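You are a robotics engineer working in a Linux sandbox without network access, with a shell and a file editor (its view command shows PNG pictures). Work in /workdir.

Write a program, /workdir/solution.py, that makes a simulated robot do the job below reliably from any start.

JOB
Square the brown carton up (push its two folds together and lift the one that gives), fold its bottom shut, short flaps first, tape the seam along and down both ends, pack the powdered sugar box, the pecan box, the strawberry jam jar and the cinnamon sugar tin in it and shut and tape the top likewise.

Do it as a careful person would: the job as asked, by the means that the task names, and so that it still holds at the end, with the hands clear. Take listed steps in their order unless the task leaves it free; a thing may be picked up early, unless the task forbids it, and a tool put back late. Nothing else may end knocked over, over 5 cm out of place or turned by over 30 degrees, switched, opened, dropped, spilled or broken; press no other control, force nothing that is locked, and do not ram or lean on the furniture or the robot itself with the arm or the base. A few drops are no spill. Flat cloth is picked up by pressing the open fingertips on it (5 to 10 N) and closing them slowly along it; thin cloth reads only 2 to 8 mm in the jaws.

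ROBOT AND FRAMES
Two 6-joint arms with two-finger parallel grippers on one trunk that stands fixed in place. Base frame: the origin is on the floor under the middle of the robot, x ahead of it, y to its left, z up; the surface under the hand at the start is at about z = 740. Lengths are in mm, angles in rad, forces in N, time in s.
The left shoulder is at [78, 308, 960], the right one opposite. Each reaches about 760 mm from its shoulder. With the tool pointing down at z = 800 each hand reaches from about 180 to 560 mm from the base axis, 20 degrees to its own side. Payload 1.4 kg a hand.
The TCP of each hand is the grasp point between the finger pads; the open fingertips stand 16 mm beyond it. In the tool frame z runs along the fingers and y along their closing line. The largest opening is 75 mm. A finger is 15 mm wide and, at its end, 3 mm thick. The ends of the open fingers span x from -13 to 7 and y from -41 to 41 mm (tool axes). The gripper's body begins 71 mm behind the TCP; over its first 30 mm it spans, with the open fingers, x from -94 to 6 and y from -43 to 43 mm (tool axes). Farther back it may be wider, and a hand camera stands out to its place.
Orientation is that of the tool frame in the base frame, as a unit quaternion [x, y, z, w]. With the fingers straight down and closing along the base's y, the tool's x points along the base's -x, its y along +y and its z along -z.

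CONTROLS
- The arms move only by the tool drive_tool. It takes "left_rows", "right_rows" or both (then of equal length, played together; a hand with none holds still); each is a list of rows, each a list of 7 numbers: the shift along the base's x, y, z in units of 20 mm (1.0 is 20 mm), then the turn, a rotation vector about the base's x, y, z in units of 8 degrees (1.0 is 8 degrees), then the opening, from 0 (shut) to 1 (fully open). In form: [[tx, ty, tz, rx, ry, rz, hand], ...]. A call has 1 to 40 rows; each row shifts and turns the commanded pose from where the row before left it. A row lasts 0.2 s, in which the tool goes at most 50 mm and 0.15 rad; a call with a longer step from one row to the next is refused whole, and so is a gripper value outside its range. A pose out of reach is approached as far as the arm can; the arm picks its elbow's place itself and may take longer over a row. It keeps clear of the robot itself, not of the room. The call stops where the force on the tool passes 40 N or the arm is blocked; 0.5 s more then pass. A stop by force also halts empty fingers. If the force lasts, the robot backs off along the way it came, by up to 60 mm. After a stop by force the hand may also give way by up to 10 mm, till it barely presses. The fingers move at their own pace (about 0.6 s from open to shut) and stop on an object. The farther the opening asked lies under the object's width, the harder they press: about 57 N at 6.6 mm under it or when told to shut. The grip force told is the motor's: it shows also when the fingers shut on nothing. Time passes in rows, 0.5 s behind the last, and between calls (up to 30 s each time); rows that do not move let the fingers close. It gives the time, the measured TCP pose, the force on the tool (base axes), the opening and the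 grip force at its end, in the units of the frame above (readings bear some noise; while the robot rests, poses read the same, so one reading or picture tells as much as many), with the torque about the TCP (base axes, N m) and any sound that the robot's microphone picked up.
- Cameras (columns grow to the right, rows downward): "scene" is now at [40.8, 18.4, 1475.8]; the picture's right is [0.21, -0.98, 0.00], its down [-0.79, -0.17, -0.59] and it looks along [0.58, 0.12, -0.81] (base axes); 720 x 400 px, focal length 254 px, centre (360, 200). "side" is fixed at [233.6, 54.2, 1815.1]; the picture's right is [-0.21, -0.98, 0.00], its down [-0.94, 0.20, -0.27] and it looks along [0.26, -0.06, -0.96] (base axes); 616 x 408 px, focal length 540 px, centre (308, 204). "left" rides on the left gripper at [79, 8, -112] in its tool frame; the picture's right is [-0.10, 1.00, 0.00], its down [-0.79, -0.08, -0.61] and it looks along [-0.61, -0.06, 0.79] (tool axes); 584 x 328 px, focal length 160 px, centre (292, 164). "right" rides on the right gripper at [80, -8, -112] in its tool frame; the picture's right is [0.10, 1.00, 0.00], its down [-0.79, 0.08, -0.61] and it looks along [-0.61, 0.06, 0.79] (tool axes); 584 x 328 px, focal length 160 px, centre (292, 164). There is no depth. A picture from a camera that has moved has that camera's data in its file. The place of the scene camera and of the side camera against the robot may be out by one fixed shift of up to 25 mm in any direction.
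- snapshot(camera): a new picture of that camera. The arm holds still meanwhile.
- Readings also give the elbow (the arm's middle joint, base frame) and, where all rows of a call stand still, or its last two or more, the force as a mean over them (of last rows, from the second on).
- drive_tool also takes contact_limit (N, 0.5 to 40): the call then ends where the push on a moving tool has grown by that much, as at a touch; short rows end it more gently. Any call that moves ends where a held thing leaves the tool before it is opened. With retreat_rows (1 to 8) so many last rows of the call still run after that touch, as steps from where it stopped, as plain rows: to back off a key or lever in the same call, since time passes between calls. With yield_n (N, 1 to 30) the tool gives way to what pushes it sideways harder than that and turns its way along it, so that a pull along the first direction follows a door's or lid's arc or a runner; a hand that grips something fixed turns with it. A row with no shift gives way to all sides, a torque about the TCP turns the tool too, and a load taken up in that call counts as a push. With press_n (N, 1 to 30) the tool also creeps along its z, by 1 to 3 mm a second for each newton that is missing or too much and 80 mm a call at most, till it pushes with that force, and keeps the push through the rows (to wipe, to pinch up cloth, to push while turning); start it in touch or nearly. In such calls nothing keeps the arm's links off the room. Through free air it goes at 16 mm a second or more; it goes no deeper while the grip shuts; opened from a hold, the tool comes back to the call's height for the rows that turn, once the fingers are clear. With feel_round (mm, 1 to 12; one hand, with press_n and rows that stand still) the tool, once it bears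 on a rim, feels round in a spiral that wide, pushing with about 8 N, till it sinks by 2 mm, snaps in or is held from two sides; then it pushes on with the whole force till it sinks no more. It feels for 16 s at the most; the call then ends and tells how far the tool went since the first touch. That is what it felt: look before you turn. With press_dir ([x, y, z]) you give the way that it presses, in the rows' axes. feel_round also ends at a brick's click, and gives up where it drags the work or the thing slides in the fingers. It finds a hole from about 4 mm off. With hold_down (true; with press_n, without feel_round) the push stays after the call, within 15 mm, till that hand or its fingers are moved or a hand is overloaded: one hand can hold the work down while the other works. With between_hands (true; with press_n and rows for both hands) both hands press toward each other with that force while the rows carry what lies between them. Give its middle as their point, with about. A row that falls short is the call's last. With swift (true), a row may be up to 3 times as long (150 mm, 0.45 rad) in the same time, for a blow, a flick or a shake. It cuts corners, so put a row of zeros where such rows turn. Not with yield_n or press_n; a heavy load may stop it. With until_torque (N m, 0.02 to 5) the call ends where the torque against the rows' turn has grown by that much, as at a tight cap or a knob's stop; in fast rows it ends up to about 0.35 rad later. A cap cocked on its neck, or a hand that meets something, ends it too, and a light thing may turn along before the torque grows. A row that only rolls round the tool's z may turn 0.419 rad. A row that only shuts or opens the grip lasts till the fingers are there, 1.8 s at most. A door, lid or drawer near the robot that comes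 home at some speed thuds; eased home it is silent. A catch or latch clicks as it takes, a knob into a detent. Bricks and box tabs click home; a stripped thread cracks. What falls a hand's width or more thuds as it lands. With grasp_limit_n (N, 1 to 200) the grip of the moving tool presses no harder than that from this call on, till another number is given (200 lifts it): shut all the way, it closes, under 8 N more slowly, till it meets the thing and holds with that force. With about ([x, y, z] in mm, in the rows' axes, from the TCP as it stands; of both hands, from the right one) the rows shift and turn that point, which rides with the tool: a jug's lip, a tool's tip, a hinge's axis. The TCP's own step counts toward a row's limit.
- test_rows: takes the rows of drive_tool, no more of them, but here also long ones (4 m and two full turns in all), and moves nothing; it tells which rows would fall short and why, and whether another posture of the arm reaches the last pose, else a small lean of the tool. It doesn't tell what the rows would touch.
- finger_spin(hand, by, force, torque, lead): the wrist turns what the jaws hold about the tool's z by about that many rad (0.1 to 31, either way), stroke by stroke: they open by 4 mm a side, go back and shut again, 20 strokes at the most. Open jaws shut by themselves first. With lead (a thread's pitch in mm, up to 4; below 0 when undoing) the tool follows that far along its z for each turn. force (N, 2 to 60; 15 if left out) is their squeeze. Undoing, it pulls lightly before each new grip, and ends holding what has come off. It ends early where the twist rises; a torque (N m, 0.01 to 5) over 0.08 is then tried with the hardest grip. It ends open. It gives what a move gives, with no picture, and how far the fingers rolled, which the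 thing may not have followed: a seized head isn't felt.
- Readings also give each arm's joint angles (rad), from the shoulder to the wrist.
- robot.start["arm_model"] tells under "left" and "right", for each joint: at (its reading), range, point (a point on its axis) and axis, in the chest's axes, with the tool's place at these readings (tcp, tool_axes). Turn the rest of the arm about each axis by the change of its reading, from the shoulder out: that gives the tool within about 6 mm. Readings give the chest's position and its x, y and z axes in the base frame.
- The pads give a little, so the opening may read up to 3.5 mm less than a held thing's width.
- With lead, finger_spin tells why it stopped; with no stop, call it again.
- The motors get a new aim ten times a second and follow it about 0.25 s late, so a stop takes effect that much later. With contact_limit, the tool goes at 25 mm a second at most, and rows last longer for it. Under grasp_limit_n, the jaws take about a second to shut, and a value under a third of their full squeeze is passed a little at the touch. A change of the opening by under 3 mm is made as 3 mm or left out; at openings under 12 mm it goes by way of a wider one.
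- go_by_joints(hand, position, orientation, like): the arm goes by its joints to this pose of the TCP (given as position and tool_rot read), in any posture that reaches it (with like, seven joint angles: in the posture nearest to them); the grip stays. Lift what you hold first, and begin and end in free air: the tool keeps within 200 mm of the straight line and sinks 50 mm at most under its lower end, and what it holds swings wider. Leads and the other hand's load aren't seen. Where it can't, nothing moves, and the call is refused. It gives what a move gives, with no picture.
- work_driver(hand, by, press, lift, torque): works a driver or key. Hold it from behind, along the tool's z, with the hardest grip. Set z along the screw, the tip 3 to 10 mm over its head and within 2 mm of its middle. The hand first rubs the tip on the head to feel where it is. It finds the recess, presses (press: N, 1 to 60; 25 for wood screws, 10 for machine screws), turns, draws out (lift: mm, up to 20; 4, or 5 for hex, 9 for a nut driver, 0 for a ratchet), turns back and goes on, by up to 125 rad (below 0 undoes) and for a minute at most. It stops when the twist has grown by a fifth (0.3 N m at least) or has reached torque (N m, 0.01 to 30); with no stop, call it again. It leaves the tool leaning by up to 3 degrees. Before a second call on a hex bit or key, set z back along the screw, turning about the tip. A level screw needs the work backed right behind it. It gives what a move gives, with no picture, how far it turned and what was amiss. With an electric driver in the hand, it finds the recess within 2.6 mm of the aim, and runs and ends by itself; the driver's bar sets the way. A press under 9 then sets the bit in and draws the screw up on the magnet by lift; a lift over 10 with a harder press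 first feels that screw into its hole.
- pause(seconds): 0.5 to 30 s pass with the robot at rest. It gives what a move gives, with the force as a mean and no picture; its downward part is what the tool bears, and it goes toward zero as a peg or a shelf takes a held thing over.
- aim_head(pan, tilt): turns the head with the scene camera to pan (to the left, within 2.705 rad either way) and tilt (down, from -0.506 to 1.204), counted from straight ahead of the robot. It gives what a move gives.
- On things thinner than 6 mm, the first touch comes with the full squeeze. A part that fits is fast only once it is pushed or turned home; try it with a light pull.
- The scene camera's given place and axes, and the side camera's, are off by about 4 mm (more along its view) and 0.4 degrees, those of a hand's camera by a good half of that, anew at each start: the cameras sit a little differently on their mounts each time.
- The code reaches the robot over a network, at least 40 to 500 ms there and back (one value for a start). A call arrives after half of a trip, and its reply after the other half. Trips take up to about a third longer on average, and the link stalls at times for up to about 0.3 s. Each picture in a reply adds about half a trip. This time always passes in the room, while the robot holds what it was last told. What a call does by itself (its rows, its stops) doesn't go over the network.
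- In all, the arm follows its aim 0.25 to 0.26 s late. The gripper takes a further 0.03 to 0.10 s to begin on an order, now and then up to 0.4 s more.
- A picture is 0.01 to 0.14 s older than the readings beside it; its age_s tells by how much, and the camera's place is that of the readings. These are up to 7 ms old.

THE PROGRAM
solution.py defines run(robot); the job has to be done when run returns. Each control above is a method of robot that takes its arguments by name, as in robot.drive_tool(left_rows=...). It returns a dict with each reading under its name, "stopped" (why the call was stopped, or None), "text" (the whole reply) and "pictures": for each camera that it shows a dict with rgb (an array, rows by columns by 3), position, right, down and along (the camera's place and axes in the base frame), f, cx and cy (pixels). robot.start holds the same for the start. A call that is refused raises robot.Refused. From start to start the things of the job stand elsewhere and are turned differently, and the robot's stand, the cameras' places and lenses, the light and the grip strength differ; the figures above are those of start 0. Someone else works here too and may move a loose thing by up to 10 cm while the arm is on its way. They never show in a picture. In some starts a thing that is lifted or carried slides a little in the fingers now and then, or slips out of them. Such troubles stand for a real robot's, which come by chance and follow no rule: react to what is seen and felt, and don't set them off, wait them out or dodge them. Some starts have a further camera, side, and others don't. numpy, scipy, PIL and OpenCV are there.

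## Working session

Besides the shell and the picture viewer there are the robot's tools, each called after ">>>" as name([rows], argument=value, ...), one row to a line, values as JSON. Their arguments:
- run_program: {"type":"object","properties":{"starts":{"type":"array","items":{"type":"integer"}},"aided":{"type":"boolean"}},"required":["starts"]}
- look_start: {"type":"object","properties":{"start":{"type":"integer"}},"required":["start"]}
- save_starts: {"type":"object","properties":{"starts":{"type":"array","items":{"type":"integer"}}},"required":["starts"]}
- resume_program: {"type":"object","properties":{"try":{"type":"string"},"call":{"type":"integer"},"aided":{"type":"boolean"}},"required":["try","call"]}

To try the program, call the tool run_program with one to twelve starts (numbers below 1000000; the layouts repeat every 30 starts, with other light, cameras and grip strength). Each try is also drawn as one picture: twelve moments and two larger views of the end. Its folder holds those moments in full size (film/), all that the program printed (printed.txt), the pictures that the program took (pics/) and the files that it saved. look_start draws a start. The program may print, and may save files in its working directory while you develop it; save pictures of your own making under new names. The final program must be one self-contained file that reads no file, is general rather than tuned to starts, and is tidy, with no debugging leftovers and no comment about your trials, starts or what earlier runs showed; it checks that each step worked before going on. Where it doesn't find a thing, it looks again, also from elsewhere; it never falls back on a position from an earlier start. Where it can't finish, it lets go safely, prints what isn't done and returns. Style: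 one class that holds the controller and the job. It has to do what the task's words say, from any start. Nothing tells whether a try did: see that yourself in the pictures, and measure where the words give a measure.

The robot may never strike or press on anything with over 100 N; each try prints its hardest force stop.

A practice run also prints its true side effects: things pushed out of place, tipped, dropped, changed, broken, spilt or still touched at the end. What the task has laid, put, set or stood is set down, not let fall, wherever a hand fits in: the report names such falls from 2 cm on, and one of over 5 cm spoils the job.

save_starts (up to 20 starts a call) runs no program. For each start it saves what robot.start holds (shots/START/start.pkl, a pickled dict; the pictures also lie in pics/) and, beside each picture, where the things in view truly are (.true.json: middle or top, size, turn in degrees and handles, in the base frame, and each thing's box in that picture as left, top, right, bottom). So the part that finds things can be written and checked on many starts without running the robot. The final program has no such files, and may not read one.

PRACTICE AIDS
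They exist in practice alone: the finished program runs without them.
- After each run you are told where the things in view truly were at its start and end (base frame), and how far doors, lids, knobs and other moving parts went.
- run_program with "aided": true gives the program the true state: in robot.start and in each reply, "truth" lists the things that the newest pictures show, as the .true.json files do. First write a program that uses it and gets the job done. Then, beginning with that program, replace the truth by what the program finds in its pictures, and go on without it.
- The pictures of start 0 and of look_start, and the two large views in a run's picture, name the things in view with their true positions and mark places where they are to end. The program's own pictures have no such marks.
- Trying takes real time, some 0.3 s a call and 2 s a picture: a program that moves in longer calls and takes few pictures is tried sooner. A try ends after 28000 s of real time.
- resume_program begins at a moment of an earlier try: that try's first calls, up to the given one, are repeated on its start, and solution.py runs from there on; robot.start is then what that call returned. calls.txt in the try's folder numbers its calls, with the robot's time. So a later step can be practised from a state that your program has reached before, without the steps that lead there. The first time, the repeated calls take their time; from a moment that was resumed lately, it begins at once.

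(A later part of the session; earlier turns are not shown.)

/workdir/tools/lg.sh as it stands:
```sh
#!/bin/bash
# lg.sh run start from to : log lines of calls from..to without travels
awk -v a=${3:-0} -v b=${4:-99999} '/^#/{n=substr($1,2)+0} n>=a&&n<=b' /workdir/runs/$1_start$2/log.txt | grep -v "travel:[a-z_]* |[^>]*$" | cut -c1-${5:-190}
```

```bash
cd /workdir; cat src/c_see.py
```

```text
    # ------------------------------------------------------------------ fitting shapes to pictures

    def picture(self, camera, cargo=True):
        """Takes a picture, with the camera's true pose and what the arms and their cargo hide."""
        shot = self.call('snapshot', camera=camera)['pictures'][camera]
        u, _, vt = np.linalg.svd(np.column_stack([shot['right'], shot['down'], shot['along']]))
        light = np.log(cv2.GaussianBlur(np.float32(shot['rgb']), (0, 0), .7) + DARK)
        view = Record(name=camera, place=vec(*shot['position']), axes=u @ vt, f=shot['f'], light=light,
                      centre=vec(shot['cx'], shot['cy']) - .5, fields={}, free=np.ones(light.shape[:2], np.float32),
                      arms=np.vstack([box_plates(*part) for hand in HANDS if hand != camera
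                                      for part in self.arm_blocks(hand)]))
        if camera == 'scene':
            view.place, view.axes = view.place + self.scene_error[:3], turned(self.scene_error[3:]) @ view.axes
            view.pivot = view.place
            return view
        (read, read_rot), (point, rot) = self.reading(camera), self.pose(camera)
        view.place, view.axes = point + rot @ read_rot.T @ (view.place - read), rot @ read_rot.T @ view.axes
        view.pivot, half = self.where(camera), self.width(camera) / 2
        finger = np.array([(7, -1, 18), (-13, 4, 18), (7, 4, 18), (7, 24, -62), (7, -1, -62), (-80, -1, -62)])
        finger = finger + (0, half, 0)
        body = [*product((6, -80), (-45, 45), (-64, -90)), (-11, -30, -150), (-11, 30, -150)]
        for corners in (finger, finger * (1, -1, 1), np.array(body), *self.arm[camera].outline * cargo):
            cv2.fillConvexPoly(view.free, cv2.convexHull(np.int32(self.project(view, point + corners @ rot.T))), 0)
        view.free = cv2.erode(view.free, np.ones((7, 7)))
        return view

    def arm_blocks(self, hand):
        places = self.forward(hand, self.joints(hand))[2]
        upper = block(places[1], frame(places[2] - places[1], vec(.01, 1, .02)), (-45, -45, 0), (45, 45, 300))
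        return self.hand_blocks(hand, way(*self.pose(hand), grip=self.width(hand)), cargo=False) + [upper]

    @staticmethod
    def project(view, points):
        local = (points - view.place) @ view.axes
        return local[..., :2] / np.maximum(local[..., 2:], 5) * view.f + view.centre

    @staticmethod
    def rays(view, pixels):
        return np.column_stack([(pixels - view.centre) / view.f, np.ones(len(pixels))]) @ view.axes.T

    @staticmethod
    def read(image, pixels):
        return map_coordinates(image, [pixels[..., 1], pixels[..., 0]], order=1, mode='nearest')

    @staticmethod
    def peek(view, image, pixels, layer=0):
        """The image's nearest pixels: rougher than `read`, and faster."""
        high, wide = view.free.shape
        columns, rows = (np.clip(pixels[..., k] + .5, 0, size - 1).astype(np.int32) for k, size in ((0, wide), (1, high)))
        return image.ravel()[(layer * high + rows) * wide + columns]

    def shows(self, view, points):
        """Which points are in the picture and not hidden by an arm."""
        pixels, depth = self.project(view, points), (points - view.place) @ view.axes[:, 2]
        return ((depth > 25) & (np.abs(pixels - view.centre) < view.centre - 3).all(1) & (self.peek(view, view.free, pixels) > 0)
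                & (first_hit(view.arms, view.place, self.rays(view, pixels))[0] > depth))

    @staticmethod
    def edge_field(view, tint, blur):
        """The sharp edges in a tint, one layer for each direction, the layers set one below the other."""
        if (tint, 0) not in view.fields:
            blends = np.float32([TINTS[name] for name in tint.split()])
            image, layers = cv2.transform(view.light, blends), []
            fine, broad = ([cv2.Sobel(soft, -1, *order) / 8 for order in ((1, 0), (0, 1))]
                           for soft in (image, cv2.GaussianBlur(image, (0, 0), 3)))
            y, x = np.mgrid[-4:5, -4:5]
            for a in np.arange(DIRECTIONS) * 180 / DIRECTIONS:
                line = np.exp(-((x * cos(a) + y * sin(a)) / .6) ** 2 - ((y * cos(a) - x * sin(a)) / 3.6) ** 2)
                slope = cv2.filter2D(cv2.addWeighted(fine[0], cos(a), fine[1], sin(a), 0), -1, line / line.sum())
                sharp = np.abs(slope) - np.abs(cv2.addWeighted(broad[0], cos(a), broad[1], sin(a), 0)) * 1.2
                layers.append(reduce(np.maximum, cv2.split(sharp), 0) ** 2)
            layers = np.array(layers)
            layers /= cv2.dilate(layers.max(0), np.ones((3, 3))) + FAINT ** 2
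            if tint == BROWN:
                layers *= cv2.dilate(cv2.erode(np.clip(image[..., 1] * 14 - .8, 0, 1), np.ones((3, 3))), np.ones((7, 7)))
            view.fields[tint, 0] = layers.reshape(-1, layers.shape[2])
        if (tint, blur) not in view.fields:
            soft = cv2.GaussianBlur(view.fields[tint, 0], (0, 0), blur).reshape(DIRECTIONS, *view.free.shape)
            soft = np.minimum(1, (soft - soft.mean(0)) * (.9 + 1.6 * blur))
            soft[:, [0, -1]] = soft[:, :, [0, -1]] = 0
            view.fields[tint, blur] = soft.reshape(-1, soft.shape[2])
        return view.fields[tint, blur]

    def contours(self, view, plates, hidden=True):
        """Points on the plates' rims that should show as edges, a few pixels apart."""
        nearest = max(40, np.linalg.norm(plates[:, 0] - view.place, axis=1).min())
        apart = min(3.5 if view.name == 'scene' else 7, np.abs(plates[:, 1:3]).max() * view.f / nearest / 4)
        spacing, marks = max(4, .8 * apart * nearest / view.f), []
        for k, plate in enumerate(plates):
            if plate[3, 0]:
                marks += [(k, 1, cos(a), sin(a), 0, -sin(a), cos(a)) for a in range(0, 360, 6)]
            for side, sign in () if plate[3, 0] else product((1, 2), (1, -1)):
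                count = max(1, round(2 * np.linalg.norm(plate[side]) / spacing))
                marks += [(k, 1, u, sign, 0, 1, 0) if side == 1 else (k, 1, sign, u, 0, 0, 1)
                          for u in (2 * np.arange(count) + 1) / count - 1]
        marks = np.array(marks)
        index, mix = marks[:, 0].astype(int), marks[:, 1:4]
        points, run = (np.einsum('nk,nkd->nd', part, plates[index, :3]) for part in (mix, marks[:, 4:]))
        pixels, depth = self.project(view, points), (points - view.place) @ view.axes[:, 2]
        tangent = self.project(view, points + run / np.linalg.norm(run, axis=1)[:, None]) - pixels
        stretch = np.linalg.norm(tangent, axis=1)
        normal = tangent[:, ::-1] * (1, -1) / (stretch[:, None] + 1e-9)
        aside = np.maximum(1.2, 2.5 * view.f / np.maximum(depth, 25))[:, None] * normal
        (far_a, hit_a), (far_b, hit_b) = (first_hit(plates, view.place, self.rays(view, pixels + sign * aside))
                                          for sign in (1, -1))
        facing = np.cross(plates[:, 1], plates[:, 2])
        facing /= np.linalg.norm(facing, axis=1)[:, None]
        rim = (far_a > 1e5) != (far_b > 1e5)
        jump = np.abs(((plates[hit_a, 0] - plates[hit_b, 0]) * facing[hit_a]).sum(1))
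        crease = (np.abs((facing[hit_a] * facing[hit_b]).sum(1)) < .8) & (far_a + far_b > 2 * depth - 1)
        real = (np.maximum(far_a, far_b) > 1e5) | crease | ((jump > 6) & (np.abs(far_a - far_b) > 9 + .01 * depth))
        real |= plates[index, 3, 1] > 0
        real &= first_hit(plates * vec(1, .99, .99, 1)[:, None], view.place, self.rays(view, pixels))[0] > depth - 3
        real &= (stretch * depth > .25 * view.f) & (self.shows(view, points) if hidden else True)
        kept = np.flatnonzero(real)[np.argsort(~rim[real], kind='stable')]
        kept = kept[np.unique(np.floor(pixels[kept] / apart) @ (1, 1e5), return_index=True)[1]]
        normal = (normal * np.where(far_a > far_b, 1, -1)[:, None])[kept]
        return Record(index=index[kept], mix=mix[kept], points=points[kept], pixels=pixels[kept], normal=normal,
                      rim=rim[kept], layer=np.int32(np.round(np.arctan2(*normal.T[::-1]) / np.pi * DIRECTIONS)) % DIRECTIONS)

    def match(self, view, tint, blur, pixels, layer):
        """How well each point lies on an edge that runs its way, up to 1."""
        return self.peek(view, self.edge_field(view, tint, blur), pixels, layer)

    def fit(self, view, build, start, doubt, tint):
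        """Moves the parameters of a shape, within their covariance, till its edges lie on the picture's.

        Tells the parameters and their new covariance, how many points should show, the share of
        these that do, and a score to compare fits by.
        """
        root, count, random = np.linalg.cholesky(doubt), len(start), np.random.default_rng(0)

        def linear(change):
            marks = self.contours(view, build(start + root @ change))
            nudged = [self.project(view, np.einsum('nk,nkd->nd', marks.mix,
                                                   build(start + root @ (change + step))[marks.index, :3]))
                      for step in np.eye(count) / 20]
            return marks, (np.array(nudged) - marks.pixels) * 20

        def search(base, crowd, blurs):
            """Breeds the changes that match best, from blurred edges to sharp ones; the best comes first."""
            for blur in blurs:
                mixes = random.integers(50, size=(3, 500))
                pixels = marks.pixels + np.tensordot(crowd - base, slopes, 1)
                worth = self.match(view, tint, blur, pixels, marks.layer).sum(1) * .4 - (crowd ** 2).sum(1) / 2
                best = crowd[np.argsort(-worth)[:50]]
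                crowd = np.vstack([best, best[mixes[0]] + .45 * (best[mixes[1]] - best[mixes[2]])])
            return crowd

        change = np.zeros(count)
        marks, slopes = linear(change)
        if len(marks.index) < 8:
            return Record(values=start, doubt=doubt, points=0, share=0., score=0.)
        _, sway, modes = np.linalg.svd((slopes * marks.normal).sum(2).T / math.sqrt(len(marks.index)), full_matrices=False)
        modes = modes[:max(1, (sway > .4).sum())]
        crowd = random.normal(size=(1200, len(modes))) * random.uniform(.4, 1.5, (1200, 1)) @ modes
        if sway[0] > 6 and view.name in HANDS:
            crowd = search(change, np.vstack([crowd, -crowd]), (8, 8, 4, 4))
            change = crowd[0]
            marks, slopes = linear(change)
        change = search(change, crowd, (4, 4, 2, 2, 2, 1, 1) if sway[0] > 3 else (2, 2, 1, 1, 1))[0]
        for reach in (2.5, 1.7, 1.2):
            marks, slopes = linear(change)
            across, offsets = (slopes * marks.normal).sum(2).T, np.arange(-6, 6.1, .5)
            probes = marks.pixels[:, None] + offsets[:, None] * marks.normal[:, None]
            probes[..., 1] += marks.layer[:, None] * len(view.free)
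            profile = self.read(self.edge_field(view, tint, 0), probes)
            base = change
            for _ in range(3):
                miss = offsets - (across @ (change - base))[:, None]
                pull = profile * np.exp(-(miss / reach) ** 2 / 2)
                support = pull.sum(1)
                weight = (.8 if view.name == 'scene' else .25) * support / (support + 1)
                knowledge = across.T @ (across * weight[:, None]) + np.eye(count)
                error = (pull * miss).sum(1) / (support + 1e-9)
                change = change + np.linalg.solve(knowledge, 1.4 * across.T @ (weight * error) - change)
        found = (profile * np.exp(-(miss / 2) ** 2 / 2)).max(1)
        return Record(values=start + root @ change, doubt=root @ np.linalg.inv(knowledge) @ root.T, points=len(found),
                      share=found.sum() / max(1, len(found)), score=(found - .45).sum() - change @ change / 2)

    def scan(self, view, build, tint, middle, reach, heading, period):
        """The best few (x, y, yaw) near a place where a shape's outline stands out in its tint."""
        scale = view.f / max(60, (middle - view.place) @ view.axes[:, 2])
        radius = np.linalg.norm(self.contours(view, build(vec(*middle[:2], 0)), False).points - middle, axis=1).max()
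        step = np.clip(radius / 16, 1.4 / scale, 4.5 / scale)
        turns = heading + period * np.linspace(-.5, .5, 1 + int(period * radius / step / 80), endpoint=False)
        shifts = np.array(list(product(np.arange(-reach, reach + 1, step), repeat=2))) @ np.eye(2, 3)
        image, scores = view.light @ np.float32(TINTS[tint]), []
        for yaw in turns:
            marks = self.contours(view, build(vec(*middle[:2], yaw)), False)
            rim = np.flatnonzero(marks.rim)[::1 + marks.rim.sum() // 50]
            pixels, aside = self.project(view, marks.points[rim] + shifts[:, None]), marks.normal[rim] * step * scale
            contrast = self.peek(view, image, pixels - aside) - self.peek(view, image, pixels + aside)
            scores.append((np.tanh(contrast / .1) * self.peek(view, view.free, pixels)).mean(1))
        scores, found = np.array(scores), []
        for _ in range(3):
            turn, k = np.unravel_index(scores.argmax(), scores.shape)
            found.append(Record(values=vec(*(middle + shifts[k])[:2], turns[turn]), score=scores.max()))
            near = np.abs(wrap(turns - turns[turn], period or 360)) < 20
            scores[np.ix_(near, np.linalg.norm(shifts - shifts[k], axis=1) < 30)] = -1
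        return found

    def link(self, view, count):
        """How so many values of a shape and a camera's pose follow from these values and all the errors."""
        link = np.eye(count + 6, count + 30)
        if view.name in HANDS:
            own = 6 + 6 * HANDS.index(view.name)
            places, axes = self.forward(view.name, self.joints(view.name))[2:]
            link[count:, count:] = np.eye(6, 30, 12 + own)
            link[count:, count + own:count + own + 6] = np.hstack([np.radians(np.cross(axes, view.pivot - places)), axes]).T
        return link

    def measure(self, views, build, start, spread, tint, least=.5):
        """Fits a shape to several pictures, and learns from them how far off the cameras and hands are.

        A Kalman filter's state holds the shape's values, the scene camera's error, each arm's joint
        offsets and each hand's passing error. Where a fit is poor, that arm's offsets are doubted anew.
        """
        def fit_within(doubt):
            prior = link @ doubt @ link.T + np.eye(n + 6) * 1e-6
            fit = self.fit(view, lambda v: shifted(build(v[:n]), view.pivot, -v[n:]), link @ state, prior, tint)
            return changed(fit, prior=prior, whole=doubt, good=fit.share > least and fit.points > 14)

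        n, hands = len(start), [view.name for view in views if view.name in HANDS]
        state, fits = np.concatenate([start, np.zeros(30)]), {}
        doubt = block_diag(np.diag(np.square(spread)), self.doubt * bool(hands), np.diag(np.tile(HAND_DOUBT, 2) ** 2))
        for view in views:
            link, anew = self.link(view, n), np.zeros(n + 30)
            anew[n + 6:n + 18] = np.square(JOINT_DOUBT * 2) * np.repeat([view.name == hand for hand in HANDS], 6)
            fit = fit_within(doubt + np.diag(anew) / 200)
            if fit.share < .56 and anew.any():
                other = fit_within(doubt + np.diag(anew))
                fit = other if other.share > fit.share + .1 and other.points > 30 else fit
            fits[view.name] = fit
            if fit.good:
                rot = turned(fit.values[-3:])
                view.place = view.pivot + rot @ (view.place - view.pivot) + fit.values[n:-3]
                view.axes = rot @ view.axes
                gain = fit.whole @ link.T @ np.linalg.inv(fit.prior)
                state = state + gain @ (fit.values - link @ state)
                doubt = fit.whole - gain @ (fit.prior - fit.doubt) @ gain.T
        if hands:
            self.doubt = doubt[n:n + 18, n:n + 18]
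            self.scene_error = self.scene_error + state[n:n + 6]
            for k, arm in enumerate(self.arm.values()):
                offset = state[n + 6 + 6 * k:n + 12 + 6 * k]
                arm.offset, arm.q = arm.offset + offset, arm.q + offset
                arm.bias = arm.bias + state[n + 18 + 6 * k:n + 21 + 6 * k]
        return state[:n], fits
```

```bash
cd /workdir; tools/lg.sh 097 31 0 40 200 | grep -v "^#" | head -30; tools/lg.sh 097 31 60 125 200 | cut -c1-200; cat dev/v2.py; cat dev/rep.py
```

```text
== find the things 0 (call 0)
  #5 find s powde True (27,6,-1)
  #5 find s pecan True (23,6,-1)
  #5 find s straw True (23,1,0)
  #5 find s cinna True (22,6,0)
  #6 find r tape  True (5,14,-1)
== measure the hands 0 (call 6)
  #9 look s67 r58 r(83,-11,130)d(-4,12,2) err(-4,17,-1,0) 
  #12 look s64 r63 r(88,-27,130)d(-2,-2,0) err(-3,17,0,0) 
  #16 look s67 l50 l(68,-20,168)d(1,9,37) err(-3,18,0,0) 
  #18 look s64 c(521,-119,-117,2,0) (0,-1,0,0)
  #18 find s powde True (21,0,-1)
  #18 find s pecan True (19,-1,-1)
  #18 find s straw True (18,-4,0)
  #19 find r tape  True (21,-10,-1)
   scene (8,-2,-10) offsets [-0.3, -2.1, -2.2, -0.0, 1.7, 2.3] [0.2, -0.1, -0.7, -1.9, -1.6, -1.1]
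== lay the tape gun ready 0 (call 19)
  #23 look_at tape  r75/51 d(3,-1,1) (21,-6,0)
  #25 look_at tape  r64/60 d(1,0,0) (19,-5,0)
  #37 look s64 err(-3,18,0,0) 
== square the carton up 0 (call 37)
   slide (521,-119,-117) ['(0,0,14)']
  #46 look s65 l60 r58 l(-73,-27,21)d(-17,-3,-31) r(148,-26,46)d(1,0,1) err(-3,17,0,0) 
  #53 look s65 l53 r59 l(-54,-28,43)d(0,-3,-4) r(149,-26,45)d(-1,0,0) err(-3,18,0,0) 
#84 skim:2 l(-120,-4,-6) e(0,-4,-3) F(0,1,-2) w0 r(263,-2,8) e(1,-2,4) F(0,0,-3) w11 | c 485,-187,6 yaw -107 th 2 
#85 skim:7 l(-106,1,-7) e(-6,2,0) F(1,1,-5) w0 r(240,-4,8) e(4,-4,-1) F(-1,0,-4) w11 | c 486,-184,6 yaw -107 th 2 
#86 carry:2 l(-100,0,-5) e(0,0,1) F(7,1,-6) w0 r(235,-5,10) e(-5,-5,2) F(-9,0,0) w10 | c 486,-183,6 yaw -107 th 2 
#87 carry:2 l(-99,1,-4) e(1,1,3) F(14,1,-6) w0 r(226,-9,34) e(-7,-4,5) F(-18,0,-1) w10 | c 486,-179,18 yaw -108 th 12 
#88 carry:2 l(-105,1,-5) e(-5,1,1) F(8,1,-7) w0 r(185,-7,111) e(-10,-2,7) F(-6,0,-1) w11 | c 493,-157,57 yaw -108 th 49 
#89 carry:2 l(-108,2,-6) e(-8,2,0) F(5,1,-7) w0 r(78,-7,144) e(-12,-2,-1) F(-1,0,-9) w11 | c 509,-105,75 yaw -108 th 98 
#90 bend_over:4 l(-131,2,69) e(-1,2,-1) F(0,0,0) w0 | c 509,-105,73 yaw -108 th 98 
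#92 bend_over:7 r(-5,-7,105) e(8,-2,4) F(-3,0,-11) w11 | c 522,-67,53 yaw -109 th 135 
#93 bend_over:9 r(61,-8,143) e(-4,-3,0) F(0,0,-2) w11 | c 511,-95,72 yaw -110 th 104 
#94 let_go:bend_over r(74,-9,194) e(-2,-1,1) F(0,0,0) w11 | c 504,-116,74 yaw -110 th 84 
  #96 look s68 err(-3,17,0,0) 
== stand the carton up 0 (call 96)
  #97 find s powde True (21,0,-1)
  #97 find s pecan True (18,-1,-1)
  #97 find s straw True (18,-4,0)
  #104 look s65 l55 l(-104,-138,162)d(-9,17,5) err(-1,17,0,0) 
  #108 look s64 l52 l(-95,-156,160)d(-2,0,3) err(-1,18,0,0) 
#110 stand_up:7 l(-24,-112,146) e(-1,1,0) F(1,1,0) w60 | c 504,-116,74 yaw -110 th 84 
#111 pinch_flap:1 l(-18,-108,177) e(4,5,31) F(-1,0,-4) w3 | c 507,-118,81 yaw -110 th 86 up[-8,1,100] bB=4
#112 stand_up:9 l(53,-14,285) e(-4,10,20) F(1,-1,-2) w3 | c 413,-164,136 yaw -65 th 59 up[-11,-99,7] 
#113 stand_up:10 l(58,-9,280) e(1,16,35) F(1,0,-4) w3 | c 418,-172,132 yaw -66 th 55 up[-6,-100,4] 
!! TROUBLE the carton does not show as it should
#115 withdraw:10 l(-23,86,287) e(0,5,7) F(3,0,-2) w23 | c 419,-169,126 yaw -70 th 63 
#116 let_go:withdraw l(-113,86,338) e(1,2,0) F(1,0,0) w23 | c 424,-155,126 yaw -69 th 72 
== find the carton again 0 (call 117)
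  #118 look s61 err(12,15,0,0) n=-2/0 f=5/1
== fold the short bottom flaps 0 (call 118)
#121 take_ends:3 l(-129,2,145) e(0,2,-3) F(-4,-2,3) w0 r(129,-1,147) e(0,-1,-1) F(0,1,0) w75 | c 425,-155,126 yaw -69 th 72 
  #128 look s61 l34 r60 l(-127,0,146)d(0,0,0) r(136,5,147)d(4,3,-2) err(10,13,0,0) 
exec(open('/workdir/dev/rep.py').read())
for run in sys.argv[1:]:
    P=Rep(run); last=None; print(run)
    for k,sh in enumerate(P.S):
        st=pickle.loads(sh['state']); o=(I(st['scene_error']*(1,1,1,10,10,10)),)+tuple(I(st['arm'][h].offset*10) for h in HANDS)
        if o!=last and (k<60 and k%2==0 or k%25==0): print('  ',sh['n'],sh['who'][:18],*o); last=o
"""replay of pictures from runs >= 092: Rep(run).at(k) restores the program's state before picture k"""
import sys,glob,json,pickle,time
sys.path.insert(0,'/workdir/tools'); from pn import files
exec(''.join(open(f).read() for f in sorted(glob.glob('/workdir/src/*.py'))))
exec(open('/workdir/dev/aid.py').read().split('class Dev')[0])
def I(v): return '(' + ','.join(str(int(round(x))) for x in v) + ')'
class Rep(Packer):
    def __init__(s,run):
        s.S,s.F=files(run)
        class R: start=s.S[0]['reply']; Refused=KeyError
        super().__init__(R); s.run=run
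    def index(s,n,cam='s'): return min((k for k in range(len(s.S)) if s.S[k]['cam'].startswith(cam)),key=lambda k:abs(s.S[k]['n']-n))
    def goto(s,k):
        s.k=k; s.__dict__.update(pickle.loads(s.S[k]['state'])); [vars(t).update(edges=THINGS[t.name][3],period=THINGS[t.name][4]) for t in (*s.things,s.tray,s.gun)]; s.reply=s.S[k]['reply']; s.sh=s.S[k]; return s
    def call(s,control,**kw):
        k=next(k for k in range(s.k,len(s.S)) if s.S[k]['cam']==kw['camera']); sh=s.S[k]
        return {'pictures':{sh['cam']:{**sh['pic'],'rgb':cv2.imread(s.F[k])[...,::-1]}}}
    def true(s):
        t=true_carton(s.sh['truth'],88); return t and as_record(t,s.carton)
    def err(s,c=None):
        c=c or s.carton; r=s.true(); return vec(*(rot_z(c.yaw).T@(c.foot-r.foot))[:2],wrap(c.yaw-r.yaw,180),c.shear-r.shear)
    def draw(s,view,plates,im=None,col=(0,255,0),sc=2):
        if im is None: im=cv2.resize(np.uint8(np.clip(np.exp(view.light)-DARK,0,255))[...,::-1],None,fx=sc,fy=sc)
        for p in s.contours(view,plates).pixels: cv2.circle(im,tuple(np.int32((p+.5)*sc)),1,col,-1)
        return im
```

```bash
cd /workdir; for d in runs/09[5-7]_start*; do echo -n "${d:5} "; sed -n '/measure the hands/,/== lay/p' $d/log.txt | grep -o " [lr][0-9][0-9] [lr](.*d([-0-9,]*)" | sed 's/ [lr]([-0-9,]*)d/ /' | tr -d '\n'; echo; done; cat dev/aid.py | head -150
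```

```text
095_start34  r64 (1,4,3) r60 (-2,-3,-4) l62 (2,2,-1)
095_start37  r70 (0,3,-1) r56 (2,3,-1) l71 (2,-1,1)
095_start43  r62 (-1,2,1) r63 (1,-1,1) l67 (1,0,1)
095_start54  r68 (5,10,9) r63 (-1,0,-3) l62 (4,0,-5)
095_start69  r57 (2,0,5) r50 (-4,-3,-2) l58 (-12,4,-20)
095_start77  r62 (-4,3,5) r60 (-2,-2,-2) l63 (-8,4,-4)
096_start39  r55 (1,4,5) r52 (-5,-1,-5) l48 (0,0,0)
096_start40  r58 (1,5,3) r52 (3,1,2) l62 (4,-3,-2)
096_start42  r64 (6,2,2) r54 (-3,1,0) l65 (11,-6,3)
096_start48  r65 (-4,6,5) r67 (-3,-1,-4) l67 (-9,4,-12)
096_start64  r64 (6,3,1) r63 (-1,-2,-4) l66 (6,-6,-1)
096_start84  r69 (-1,5,4) r66 (-3,-1,-2) l57 (-1,-2,-2)
097_start31  r58 (-4,12,2) r63 (-2,-2,0) l50 (1,9,37)
097_start35  r62 (4,-2,1) r61 (-2,-1,-1) l70 (3,-5,3) r65 (-6,0,1) r(149,-25,46)d(0,2,-1) r69 (1,2,1) r68 (-2,2,1) r(150,-26,47)d(1,1,0) r64 (-5,1,-1) r(262,0,63)d(2,1,0) r64 (-3,1,0) r(263,1,30)d(1,1,0) l70 (-5,0,-2) r63 (-2,-3,1) r57 (-1,0,0) r50 (0,0,0) r55 (3,-4,-1) r56 (-6,-4,-2) r(0,-36,262)d(0,-2,0) l76 (-3,-1,-2) l64 (0,1,2) l69 (1,-1,1) l(-145,0,155)d(-2,-1,-2) r58 (-3,-1,-3) r(139,4,148)d(4,1,-3) r67 (4,3,-5) r70 (2,5,-2) r(5,-104,150)d(1,-4,-2) r65 (7,-2,-2) r(-132,-1,150)d(-3,-1,-1) l74 (1,-4,0) l(-148,-9,158)d(-4,-8,0) l69 (0,0,0) l(-146,0,156)d(0,2,1) r60 (0,-3,-4) r(135,2,150)d(6,1,-2) r70 (3,3,-3) r64 (3,1,-1) r(133,-18,85)d(3,3,0) r60 (-3,0,1) r66 (5,1,-1) r63 (-5,2,-3) r52 (3,2,-1) r59 (1,-1,2) r60 (3,-3,-1) r62 (-3,-2,1) r60 (1,-1,1) r61 (-3,1,-4) r(0,-37,195)d(-1,-2,1) l75 (-2,0,-3) l52 (1,3,1) l74 (1,-6,-2) l(-148,0,85)d(-1,-1,0) r58 (1,-1,-5) r69 (3,4,-4) r(2,-102,80)d(1,-3,0) r64 (-4,1,-3) r(130,1,82)d(2,2,0) l68 (1,-4,-1) l(-145,2,86)d(-2,1,-1) r61 (-1,6,-3)
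097_start36  r56 (2,-1,1) r63 (-3,3,-1) l61 (-2,-1,9)
097_start49  r60 (4,5,0) r63 (-3,-1,-1) l68 (5,7,-3)
097_start50  r66 (7,7,5) r62 (-2,-2,-2) l62 (-1,3,2)
097_start52  r58 (1,6,3) r57 (2,-2,-5) l64 (-1,3,-5)
097_start60  r64 (3,2,5) r66 (-2,0,-1) l64 (-3,-6,-8) r69 (2,3,0) r70 (-4,1,4) r(256,3,61)d(-6,2,-1) r68 (-5,1,1) r(262,1,29)d(-1,1,-1) r69 (3,3,-1) l66 (1,4,0) r60 (5,-2,-1) r58 (-2,-1,1) r64 (1,-2,0) r59 (2,-1,0) r59 (-1,-2,1) r(2,-37,264)d(2,-2,0) l75 (-2,0,-1) l66 (3,0,1) l71 (2,-4,0) l(-145,2,156)d(-2,2,-2) r62 (-1,-2,-3) r(143,4,157)d(8,0,-1) r78 (3,2,-3) r66 (2,6,1) r(0,-105,149)d(-1,-4,-3) r63 (5,-2,-2) r(-132,-1,151)d(-3,-1,0) l72 (1,-2,0) l(-150,-3,157)d(-4,-3,1) r63 (-1,-2,-3) r(138,1,155)d(5,0,2) r78 (2,2,-3) r62 (0,2,1) r(131,-22,83)d(4,1,-1) r59 (-4,0,1) r64 (4,1,-1) r61 (-2,3,0) r51 (1,0,-2) r63 (-1,-1,1) r63 (3,-1,-2) r59 (0,-2,1) r58 (-1,-1,0) r66 (-2,2,-1) r(-2,-37,194)d(-1,-1,1) l77 (-3,-1,-2) l51 (2,2,0) l72 (1,-6,-2) l(-148,2,85)d(-3,1,-2) r62 (5,0,-2) r66 (4,1,-2) r(2,-105,80)d(0,-5,-1) r68 (-4,3,-2) r(134,-1,81)d(4,1,0) l72 (0,1,1) l(-145,2,87)d(-3,2,-1) r68 (4,1,-2)
097_start68  r62 (-2,13,9) r55 (0,3,0) l59 (-9,0,-13)
097_start74  r58 (5,4,0) r65 (-1,-1,0) l62 (-4,2,-4)
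097_start75  r67 (-3,9,2) r67 (-1,0,1) l63 (-8,8,-6)


# ======================= practice harness (never part of the final program)
import pickle, glob, sys, time, os, json
np.set_printoptions(precision=0, suppress=True, linewidth=200)
CFG = dict(stop=None, pics=True, vision=False)
NAMES = {'powdered sugar box': 'sugar', 'pecan box': 'pecan', 'strawberry jam jar': 'jar', 'cinnamon sugar tin': 'tin'}
def true_carton(T, th0=2.):
    """R, O (front wall centre), theta, flap angles by true name"""
    th = th0
    for k, f in (('left wall', lambda v: v), ('right wall', lambda v: v), ('back wall', lambda v: 180 - v)):
        if k in T: th = f(T[k]['now']); break
    u = vec(cos(th), 0, sin(th)); n = vec(-sin(th), 0, cos(th))
    W = {'front': vec(0, 0, 0), 'left': vec(-100, 0, 1.9) + 70 * u + 1.9 * n, 'right': vec(100, 0, 1.9) + 70 * u - 1.9 * n, 'back': vec(0, 0, 3.8) + 140 * u}
    M = []; Q = []
    if 'carton' in T and T['carton']['size'][2] < 10: M.append(vec(0, 0, 0)); Q.append(T['carton']['centre'])
    for w, c in W.items():
        if w + ' wall' in T: M.append(c); Q.append(T[w + ' wall']['centre'])
        for e, s in (('bottom', -1), ('top', 1)):
            t = T.get(f'{w} {e} flap')
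            if t: M.append(c + vec(0, s * (55.6 if w in ('front', 'back') else 51.8), 0)); Q.append(t['pivot'])
    if len(M) < 3: return None
    M = np.array(M); Q = np.array(Q, float)
    if np.linalg.svd(M - M.mean(0))[1][1] < 20: return None
    R = Rotation.align_vectors(Q - Q.mean(0), M - M.mean(0))[0].as_matrix(); O = Q.mean(0) - R @ M.mean(0)
    return dict(R=R, O=O, th=th, c=O + R @ (vec(0, 0, 1.9) + 70 * u), W={w: O + R @ c for w, c in W.items()}, fl={k[:-5]: t['now'] for k, t in T.items() if 'flap' in k})
def as_record(t, old=None):
    R, th = t['R'], t['th']
    if abs(R[2, 1]) > .7:
        X = R[:, 0] * np.sign(R[:, 0] @ rot_z(old.yaw if old is not None else -80)[:, 0]); yaw = atan2(X[1], X[0]); C = rot_z(yaw); end = 'top' if R[2, 1] > 0 else 'bottom'
        loc = {w: C.T @ (p - t['c']) for w, p in t['W'].items()}
        who = dict(left=min(loc, key=lambda w: loc[w][0]), right=max(loc, key=lambda w: loc[w][0]), near=min(loc, key=lambda w: loc[w][1]), far=max(loc, key=lambda w: loc[w][1]))
        d = loc[who['far']] - loc[who['near']]
        fl = {k: t['fl'].get(f'{w} {end}', old.flaps[k] if old is not None and old.hinge else 0) for k, w in who.items()}
        return Record(foot=vec(*t['c'][:2], TABLE), yaw=yaw, shear=atan2(d[1], d[0]), hinge=HINGE_INVERTED if t['c'][2] > 835 else HINGE_UPRIGHT, flaps=fl)
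    X = R[:, 0] * np.sign(-R[1, 0]); low = min(('front', 'back'), key=lambda w: t['W'][w][2])
    return Record(foot=vec(*t['W'][low][:2], TABLE), yaw=atan2(X[1], X[0]), shear=th, hinge=0, flaps={})
class Dev(Packer):
    def __init__(s, robot):
        super().__init__(robot); s.n = 0; s.th = 2.; s.t0 = time.time(); s.current = ''; s.tried = {}; s.c0 = time.process_time()
        if robot.start['t'] > 0:
            for f in sorted(glob.glob('/workdir/runs/*/marks.json'), reverse=True):
                hit = [m for m in json.load(open(f)) if -.01 < robot.start['t'] - m[0] < 31 and np.abs(vec(*m[1], *m[2]) - vec(*robot.start['left_position'], *robot.start['right_position'])).max() < 3]
                if hit: s.__dict__.update(pickle.load(open(f[:-10] + f'state{hit[-1][3]}.pkl', 'rb'))); break
            else: raise SystemExit(f'no state {robot.start["t"]} {robot.start["left_position"]} {robot.start["right_position"]}')
        s.logf = open('log.txt', 'w'); s.marks = []; s.shots = []; s.truths = robot.start.get('truth') or []; s.out = []
        if CFG.get('fresh', True): s.tried = {}
    def log(s, *a): print(*a, file=s.logf, flush=True)
    def truth(s): return {t['name'].replace('brown carton ', '').replace('brown ', ''): t for t in s.truths}
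    def state(s):
        t = true_carton(s.truth(), s.th)
        if not t: return ''
        s.th = t['th']; r = as_record(t); R = t['R']; tilt = max(min(abs(R[2, i]), np.sqrt(max(0, 1 - R[2, i] ** 2))) for i in range(3))
        fl = ' '.join(f"{k[0]}{k.split()[1][0].upper()}={v:.0f}" for k, v in sorted(t['fl'].items(), key=lambda x: x[0].split()[::-1]) if abs(v) > 2.5 and not (abs(v - 90) < 1.5 and (s.sealed and 'bottom' in k or s.carton and s.carton.taped)))
        return f"| c {t['c'][0]:.0f},{t['c'][1]:.0f},{t['c'][2] - 740:.0f} yaw {r.yaw:.0f} th {r.shear:.0f} " + (f"up {np.round(R[2] * 100).astype(int).tolist()} ".replace(' ', '') + ' ' if tilt > .03 else '') + fl
    def felt(s, h):
        a = s.arm[h]; q = s.joints(h); qc = s.solve(h, *a.command)[0] + a.offset; f, sag = s.lag(h, q, np.radians(a.push) * STIFFNESS)
        tau = STIFFNESS * np.radians(qc - q - a.trim - a.slack * f - sag)
        if a.weight: tau = tau - s.torques(h, q, UP * a.weight[0], a.weight[1])
        J = np.array([s.torques(h, q, e, a.at) for e in LEVEL]); W = 1 / (STIFFNESS * np.radians(f))
        return np.linalg.lstsq((J * W).T, tau * W, rcond=None)[0]
    def true_roller(s):
        g = s.truth().get('red tape gun'); t = true_carton(s.truth(), s.th)
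        if not (g and s.gun.held and t): return ''
        G = s.gun_in_hand(s.gun.hold)[1]; u = unit(vec(*g['handles'][0]) - g['centre']); u0 = unit(vec(-94, -17, 0))
        G = Rotation.align_vectors([u, G[:, 2]], [u0, UP], [10, 1])[0].as_matrix(); c = as_record(t, s.carton)
        return 'R' + I(rot_z(c.yaw).T @ (g['centre'] + G @ (ROLLER - vec(0, 0, 29)) - c.foot) - UP * (c.hinge + 6)) + ' '
    def rel(s, h): return I(rot_z(s.carton.yaw).T @ (s.where(h) - s.carton.foot) - UP * (s.carton.hinge + 6) * (s.gun.held == h)) if s.carton else I(s.where(h))
    def call(s, control, **kw):
        r = super().call(control, **kw); s.n += 1
        if r.get('truth') is not None: s.truths = r['truth']
        f = sys._getframe(1)
        while f.f_code.co_name in ('play', 'go', 'step', 'call', 'picture', 'between', 'roll', 'look', '<listcomp>'): f = f.f_back
        who = f.f_code.co_name + (':' + f.f_back.f_code.co_name if f.f_code.co_name in ('travel', 'settle', 'park', 'line_up', 'let_go') else f':{f.f_lineno - f.f_code.co_firstlineno}')
        if control == 'snapshot':
            s.shots.append(dict(n=s.n, cam=kw['camera'], who=who, step=s.current, truth=s.truth(), pic={k: v for k, v in r['pictures'][kw['camera']].items() if k != 'rgb'}, head=s.reply.get('head pan, tilt'),
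                                state=pickle.dumps({k: getattr(s, k) for k in ('arm', 'carton', 'gun', 'things', 'tray', 'scene_error', 'doubt', 'sealed', 'edge', 'spot')}), reply={k: v for k, v in s.reply.items() if k not in ('pictures', 'truth', 'text', 'arm_model')}))
        if control == 'drive_tool':
            C = rot_z(s.carton.yaw) if s.carton else LEVEL; o = ''
            for h in HANDS:
                if h + '_rows' in kw and not who.startswith('travel') or r['stopped']: o += f"{h[0]}{s.rel(h)} e{I(C.T @ (s.where(h) - s.aim(h).point))} F{I(C.T @ s.felt(h))} w{s.width(h):.0f} "
            if o: o += s.true_roller()
            for k, v in NAMES.items():
                t = s.truth().get(k)
                if t and k == getattr(s, 'packing', '') and 'pack' in s.current: o += f"{v}{I(C.T @ (vec(*t['centre']) - s.carton.foot))} h{t['foot_top_z'][0] - 740:.0f},{t['foot_top_z'][1] - t['foot_top_z'][0]:.0f} "
            extra = [l[:170] for l in r['text'].split('\n') if not l.startswith(('t:', 'left_', 'right_', 'chest', 'head', 'left joints', 'right joints', 'stop'))] + ([r['stopped'][:110]] if r['stopped'] else [])
            if not who.startswith(('settle', 'line_up', 'travel')) or extra or who.startswith('travel') and CFG.get('travels'): s.log(f"#{s.n} {who} {o}{s.state()}", *[' >>' + e for e in extra if e])
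        return r
    def measure(s, *a, **k):
        v, s.fits = super().measure(*a, **k); return v, s.fits
    def look(s, *hands, **k):
        before = {h: s.where(h) for h in hands}; out = super().look(*hands, **k); s.nl = 0; c = s.carton; t = true_carton(s.truth(), s.th); C = rot_z(c.yaw)
        o = f'  #{s.n} look ' + ' '.join(f'{n[0]}{100 * f.share:.0f}' for n, f in s.fits.items()) + ' ' + ''.join(f'{h[0]}{s.rel(h)}d{I(C.T @ (s.where(h) - before[h]))} ' for h in hands) + s.true_roller()
        if t:
            r = as_record(t, c); o += f'err{I([*(C.T @ (c.foot - r.foot))[:2], wrap(c.yaw - r.yaw, 180), c.shear - r.shear])} ' + ('WRONG SHAPE ' if r.hinge != c.hinge else '')
            if c.hinge and r.hinge: o += ' '.join(f'{n[0]}={c.flaps[n]:.0f}/{r.flaps[n]:.0f}' for n in SIDES if abs(c.flaps[n] - r.flaps[n]) > 7 or n in k.get('flaps', ()))
        else: o += f'c{I([*c.foot[:2], c.yaw, c.shear, c.hinge])} {I(c.flaps.values())}'
        s.log(o); return out
    def thing_err(s, thing):
        t = s.truth().get(thing.name.replace('tape', 'red tape'))
        return t and thing.foot is not None and [*(thing.foot[:2] - t['centre'][:2]), wrap(thing.yaw - t['yaw'], thing.period or .01)]
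    def find(s, view, thing, *a):
        ok = super().find(view, thing, *a); e = s.thing_err(thing)
        if view.name != 'scene' or not ok or e and np.linalg.norm(e[:2]) > 18: s.log(f'  #{s.n} find {view.name[0]} {thing.name[:5]} {ok}', I(e) if e else '')
        return ok
    def look_at(s, thing, hand):
        b = s.where(hand)
        s.fits = {hand: Record(share=0, points=0)}
        try: d = super().look_at(thing, hand)
        finally: e = s.thing_err(thing); s.log(f'  #{s.n} look_at {thing.name[:5]} {hand[0]}{100 * s.fits[hand].share:.0f}/{s.fits[hand].points} d{I(s.where(hand) - b)}', I(e) if e else '')
        return d
    def calibrate(s):
        super().calibrate(); s.log('   scene', I(s.scene_error[:3]), 'offsets', *[s.arm[h].offset.round(1).tolist() for h in HANDS])
    def check_hold(s):
        a = super().check_hold(); s.log(f'  #{s.n} hold', I(s.gun.hold.point - TAPING_HOLD.point), I(turn_of(s.gun.hold.rot @ TAPING_HOLD.rot.T))); return a
    def tape_shows(s, *a, **k):
        t = super().tape_shows(*a, **k); s.log('   tape', a[0], k, ''.join('.#'[int(x)] for x in t)); return t
    def mark(s):
        st = {k: v for k, v in s.__dict__.items() if k not in ('robot', 'reply', 'logf', 'marks', 'shots', 'truths', 'shapes', 't0', 'c0', 'out', 'views', 'fits')}
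        pickle.dump(st, open(f'state{s.n}.pkl', 'wb')); r = s.reply
        s.marks.append([r['t'], list(r['left_position']), list(r['right_position']), s.n]); json.dump(s.marks, open('marks.json', 'w'))
    def choose(s, hand, options, *a, **k):
        b = super().choose(hand, options, *a, **k); f = sys._getframe(1)
        import traceback
        if b[0] < 9 and not any(k in g.f_code.co_name for g, _ in traceback.walk_stack(f) for k in ('rate_', 'better_', 'relay_', 'choose_thing', 'best_push')): s.log(f'   {f.f_code.co_name} {b[0]:.0f} {str(b[1])[:20]}')
        return b
    def choose_thing(s, things):
        b = super().choose_thing(things); s.packing = b[0].name; s.log('   chosen', b[0].name, I(b[0].foot), b[1], b[3] and I(b[3].foot), 'of', len(things)); return b
    def slide_flat(s, path):
        s.log('   slide', I([*s.carton.foot[:2], s.carton.yaw]), [I([*a[:2], b]) for a, b in path]); super().slide_flat(path)
    def back_off(s):
        s.log('!! TROUBLE', sys.exc_info()[1]); s.troubles = getattr(s, 'troubles', 0) + 1; s.out[-1] += '!'; super().back_off()
    def take_step(s, name, step):
        if CFG['stop'] and CFG['stop'] in name or getattr(s, 'troubles', 0) > CFG.get('bad', 7): raise StopIteration
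        s.current = name; s.log(f'== {name} {s.attempt} (call {s.n})'); w = name.split(); s.out.append(f"{w[0][:2]}{w[2][:2] if len(w) > 2 else ''}@{s.n}")
        super().take_step(name, step); s.mark()
    def work(s):
        s.troubles = 0
        try: super().work()
        except StopIteration: pass
        finally: pickle.dump(s.shots, open('shots.pkl', 'wb')); print(*s.out, f'end@{s.n} real {time.time() - s.t0:.0f}s cpu {time.process_time() - s.c0:.0f}', s.state())
def I(v): return '(' + ','.join(str(int(round(x))) for x in v) + ')'
def run(robot): Dev(robot).work()
```

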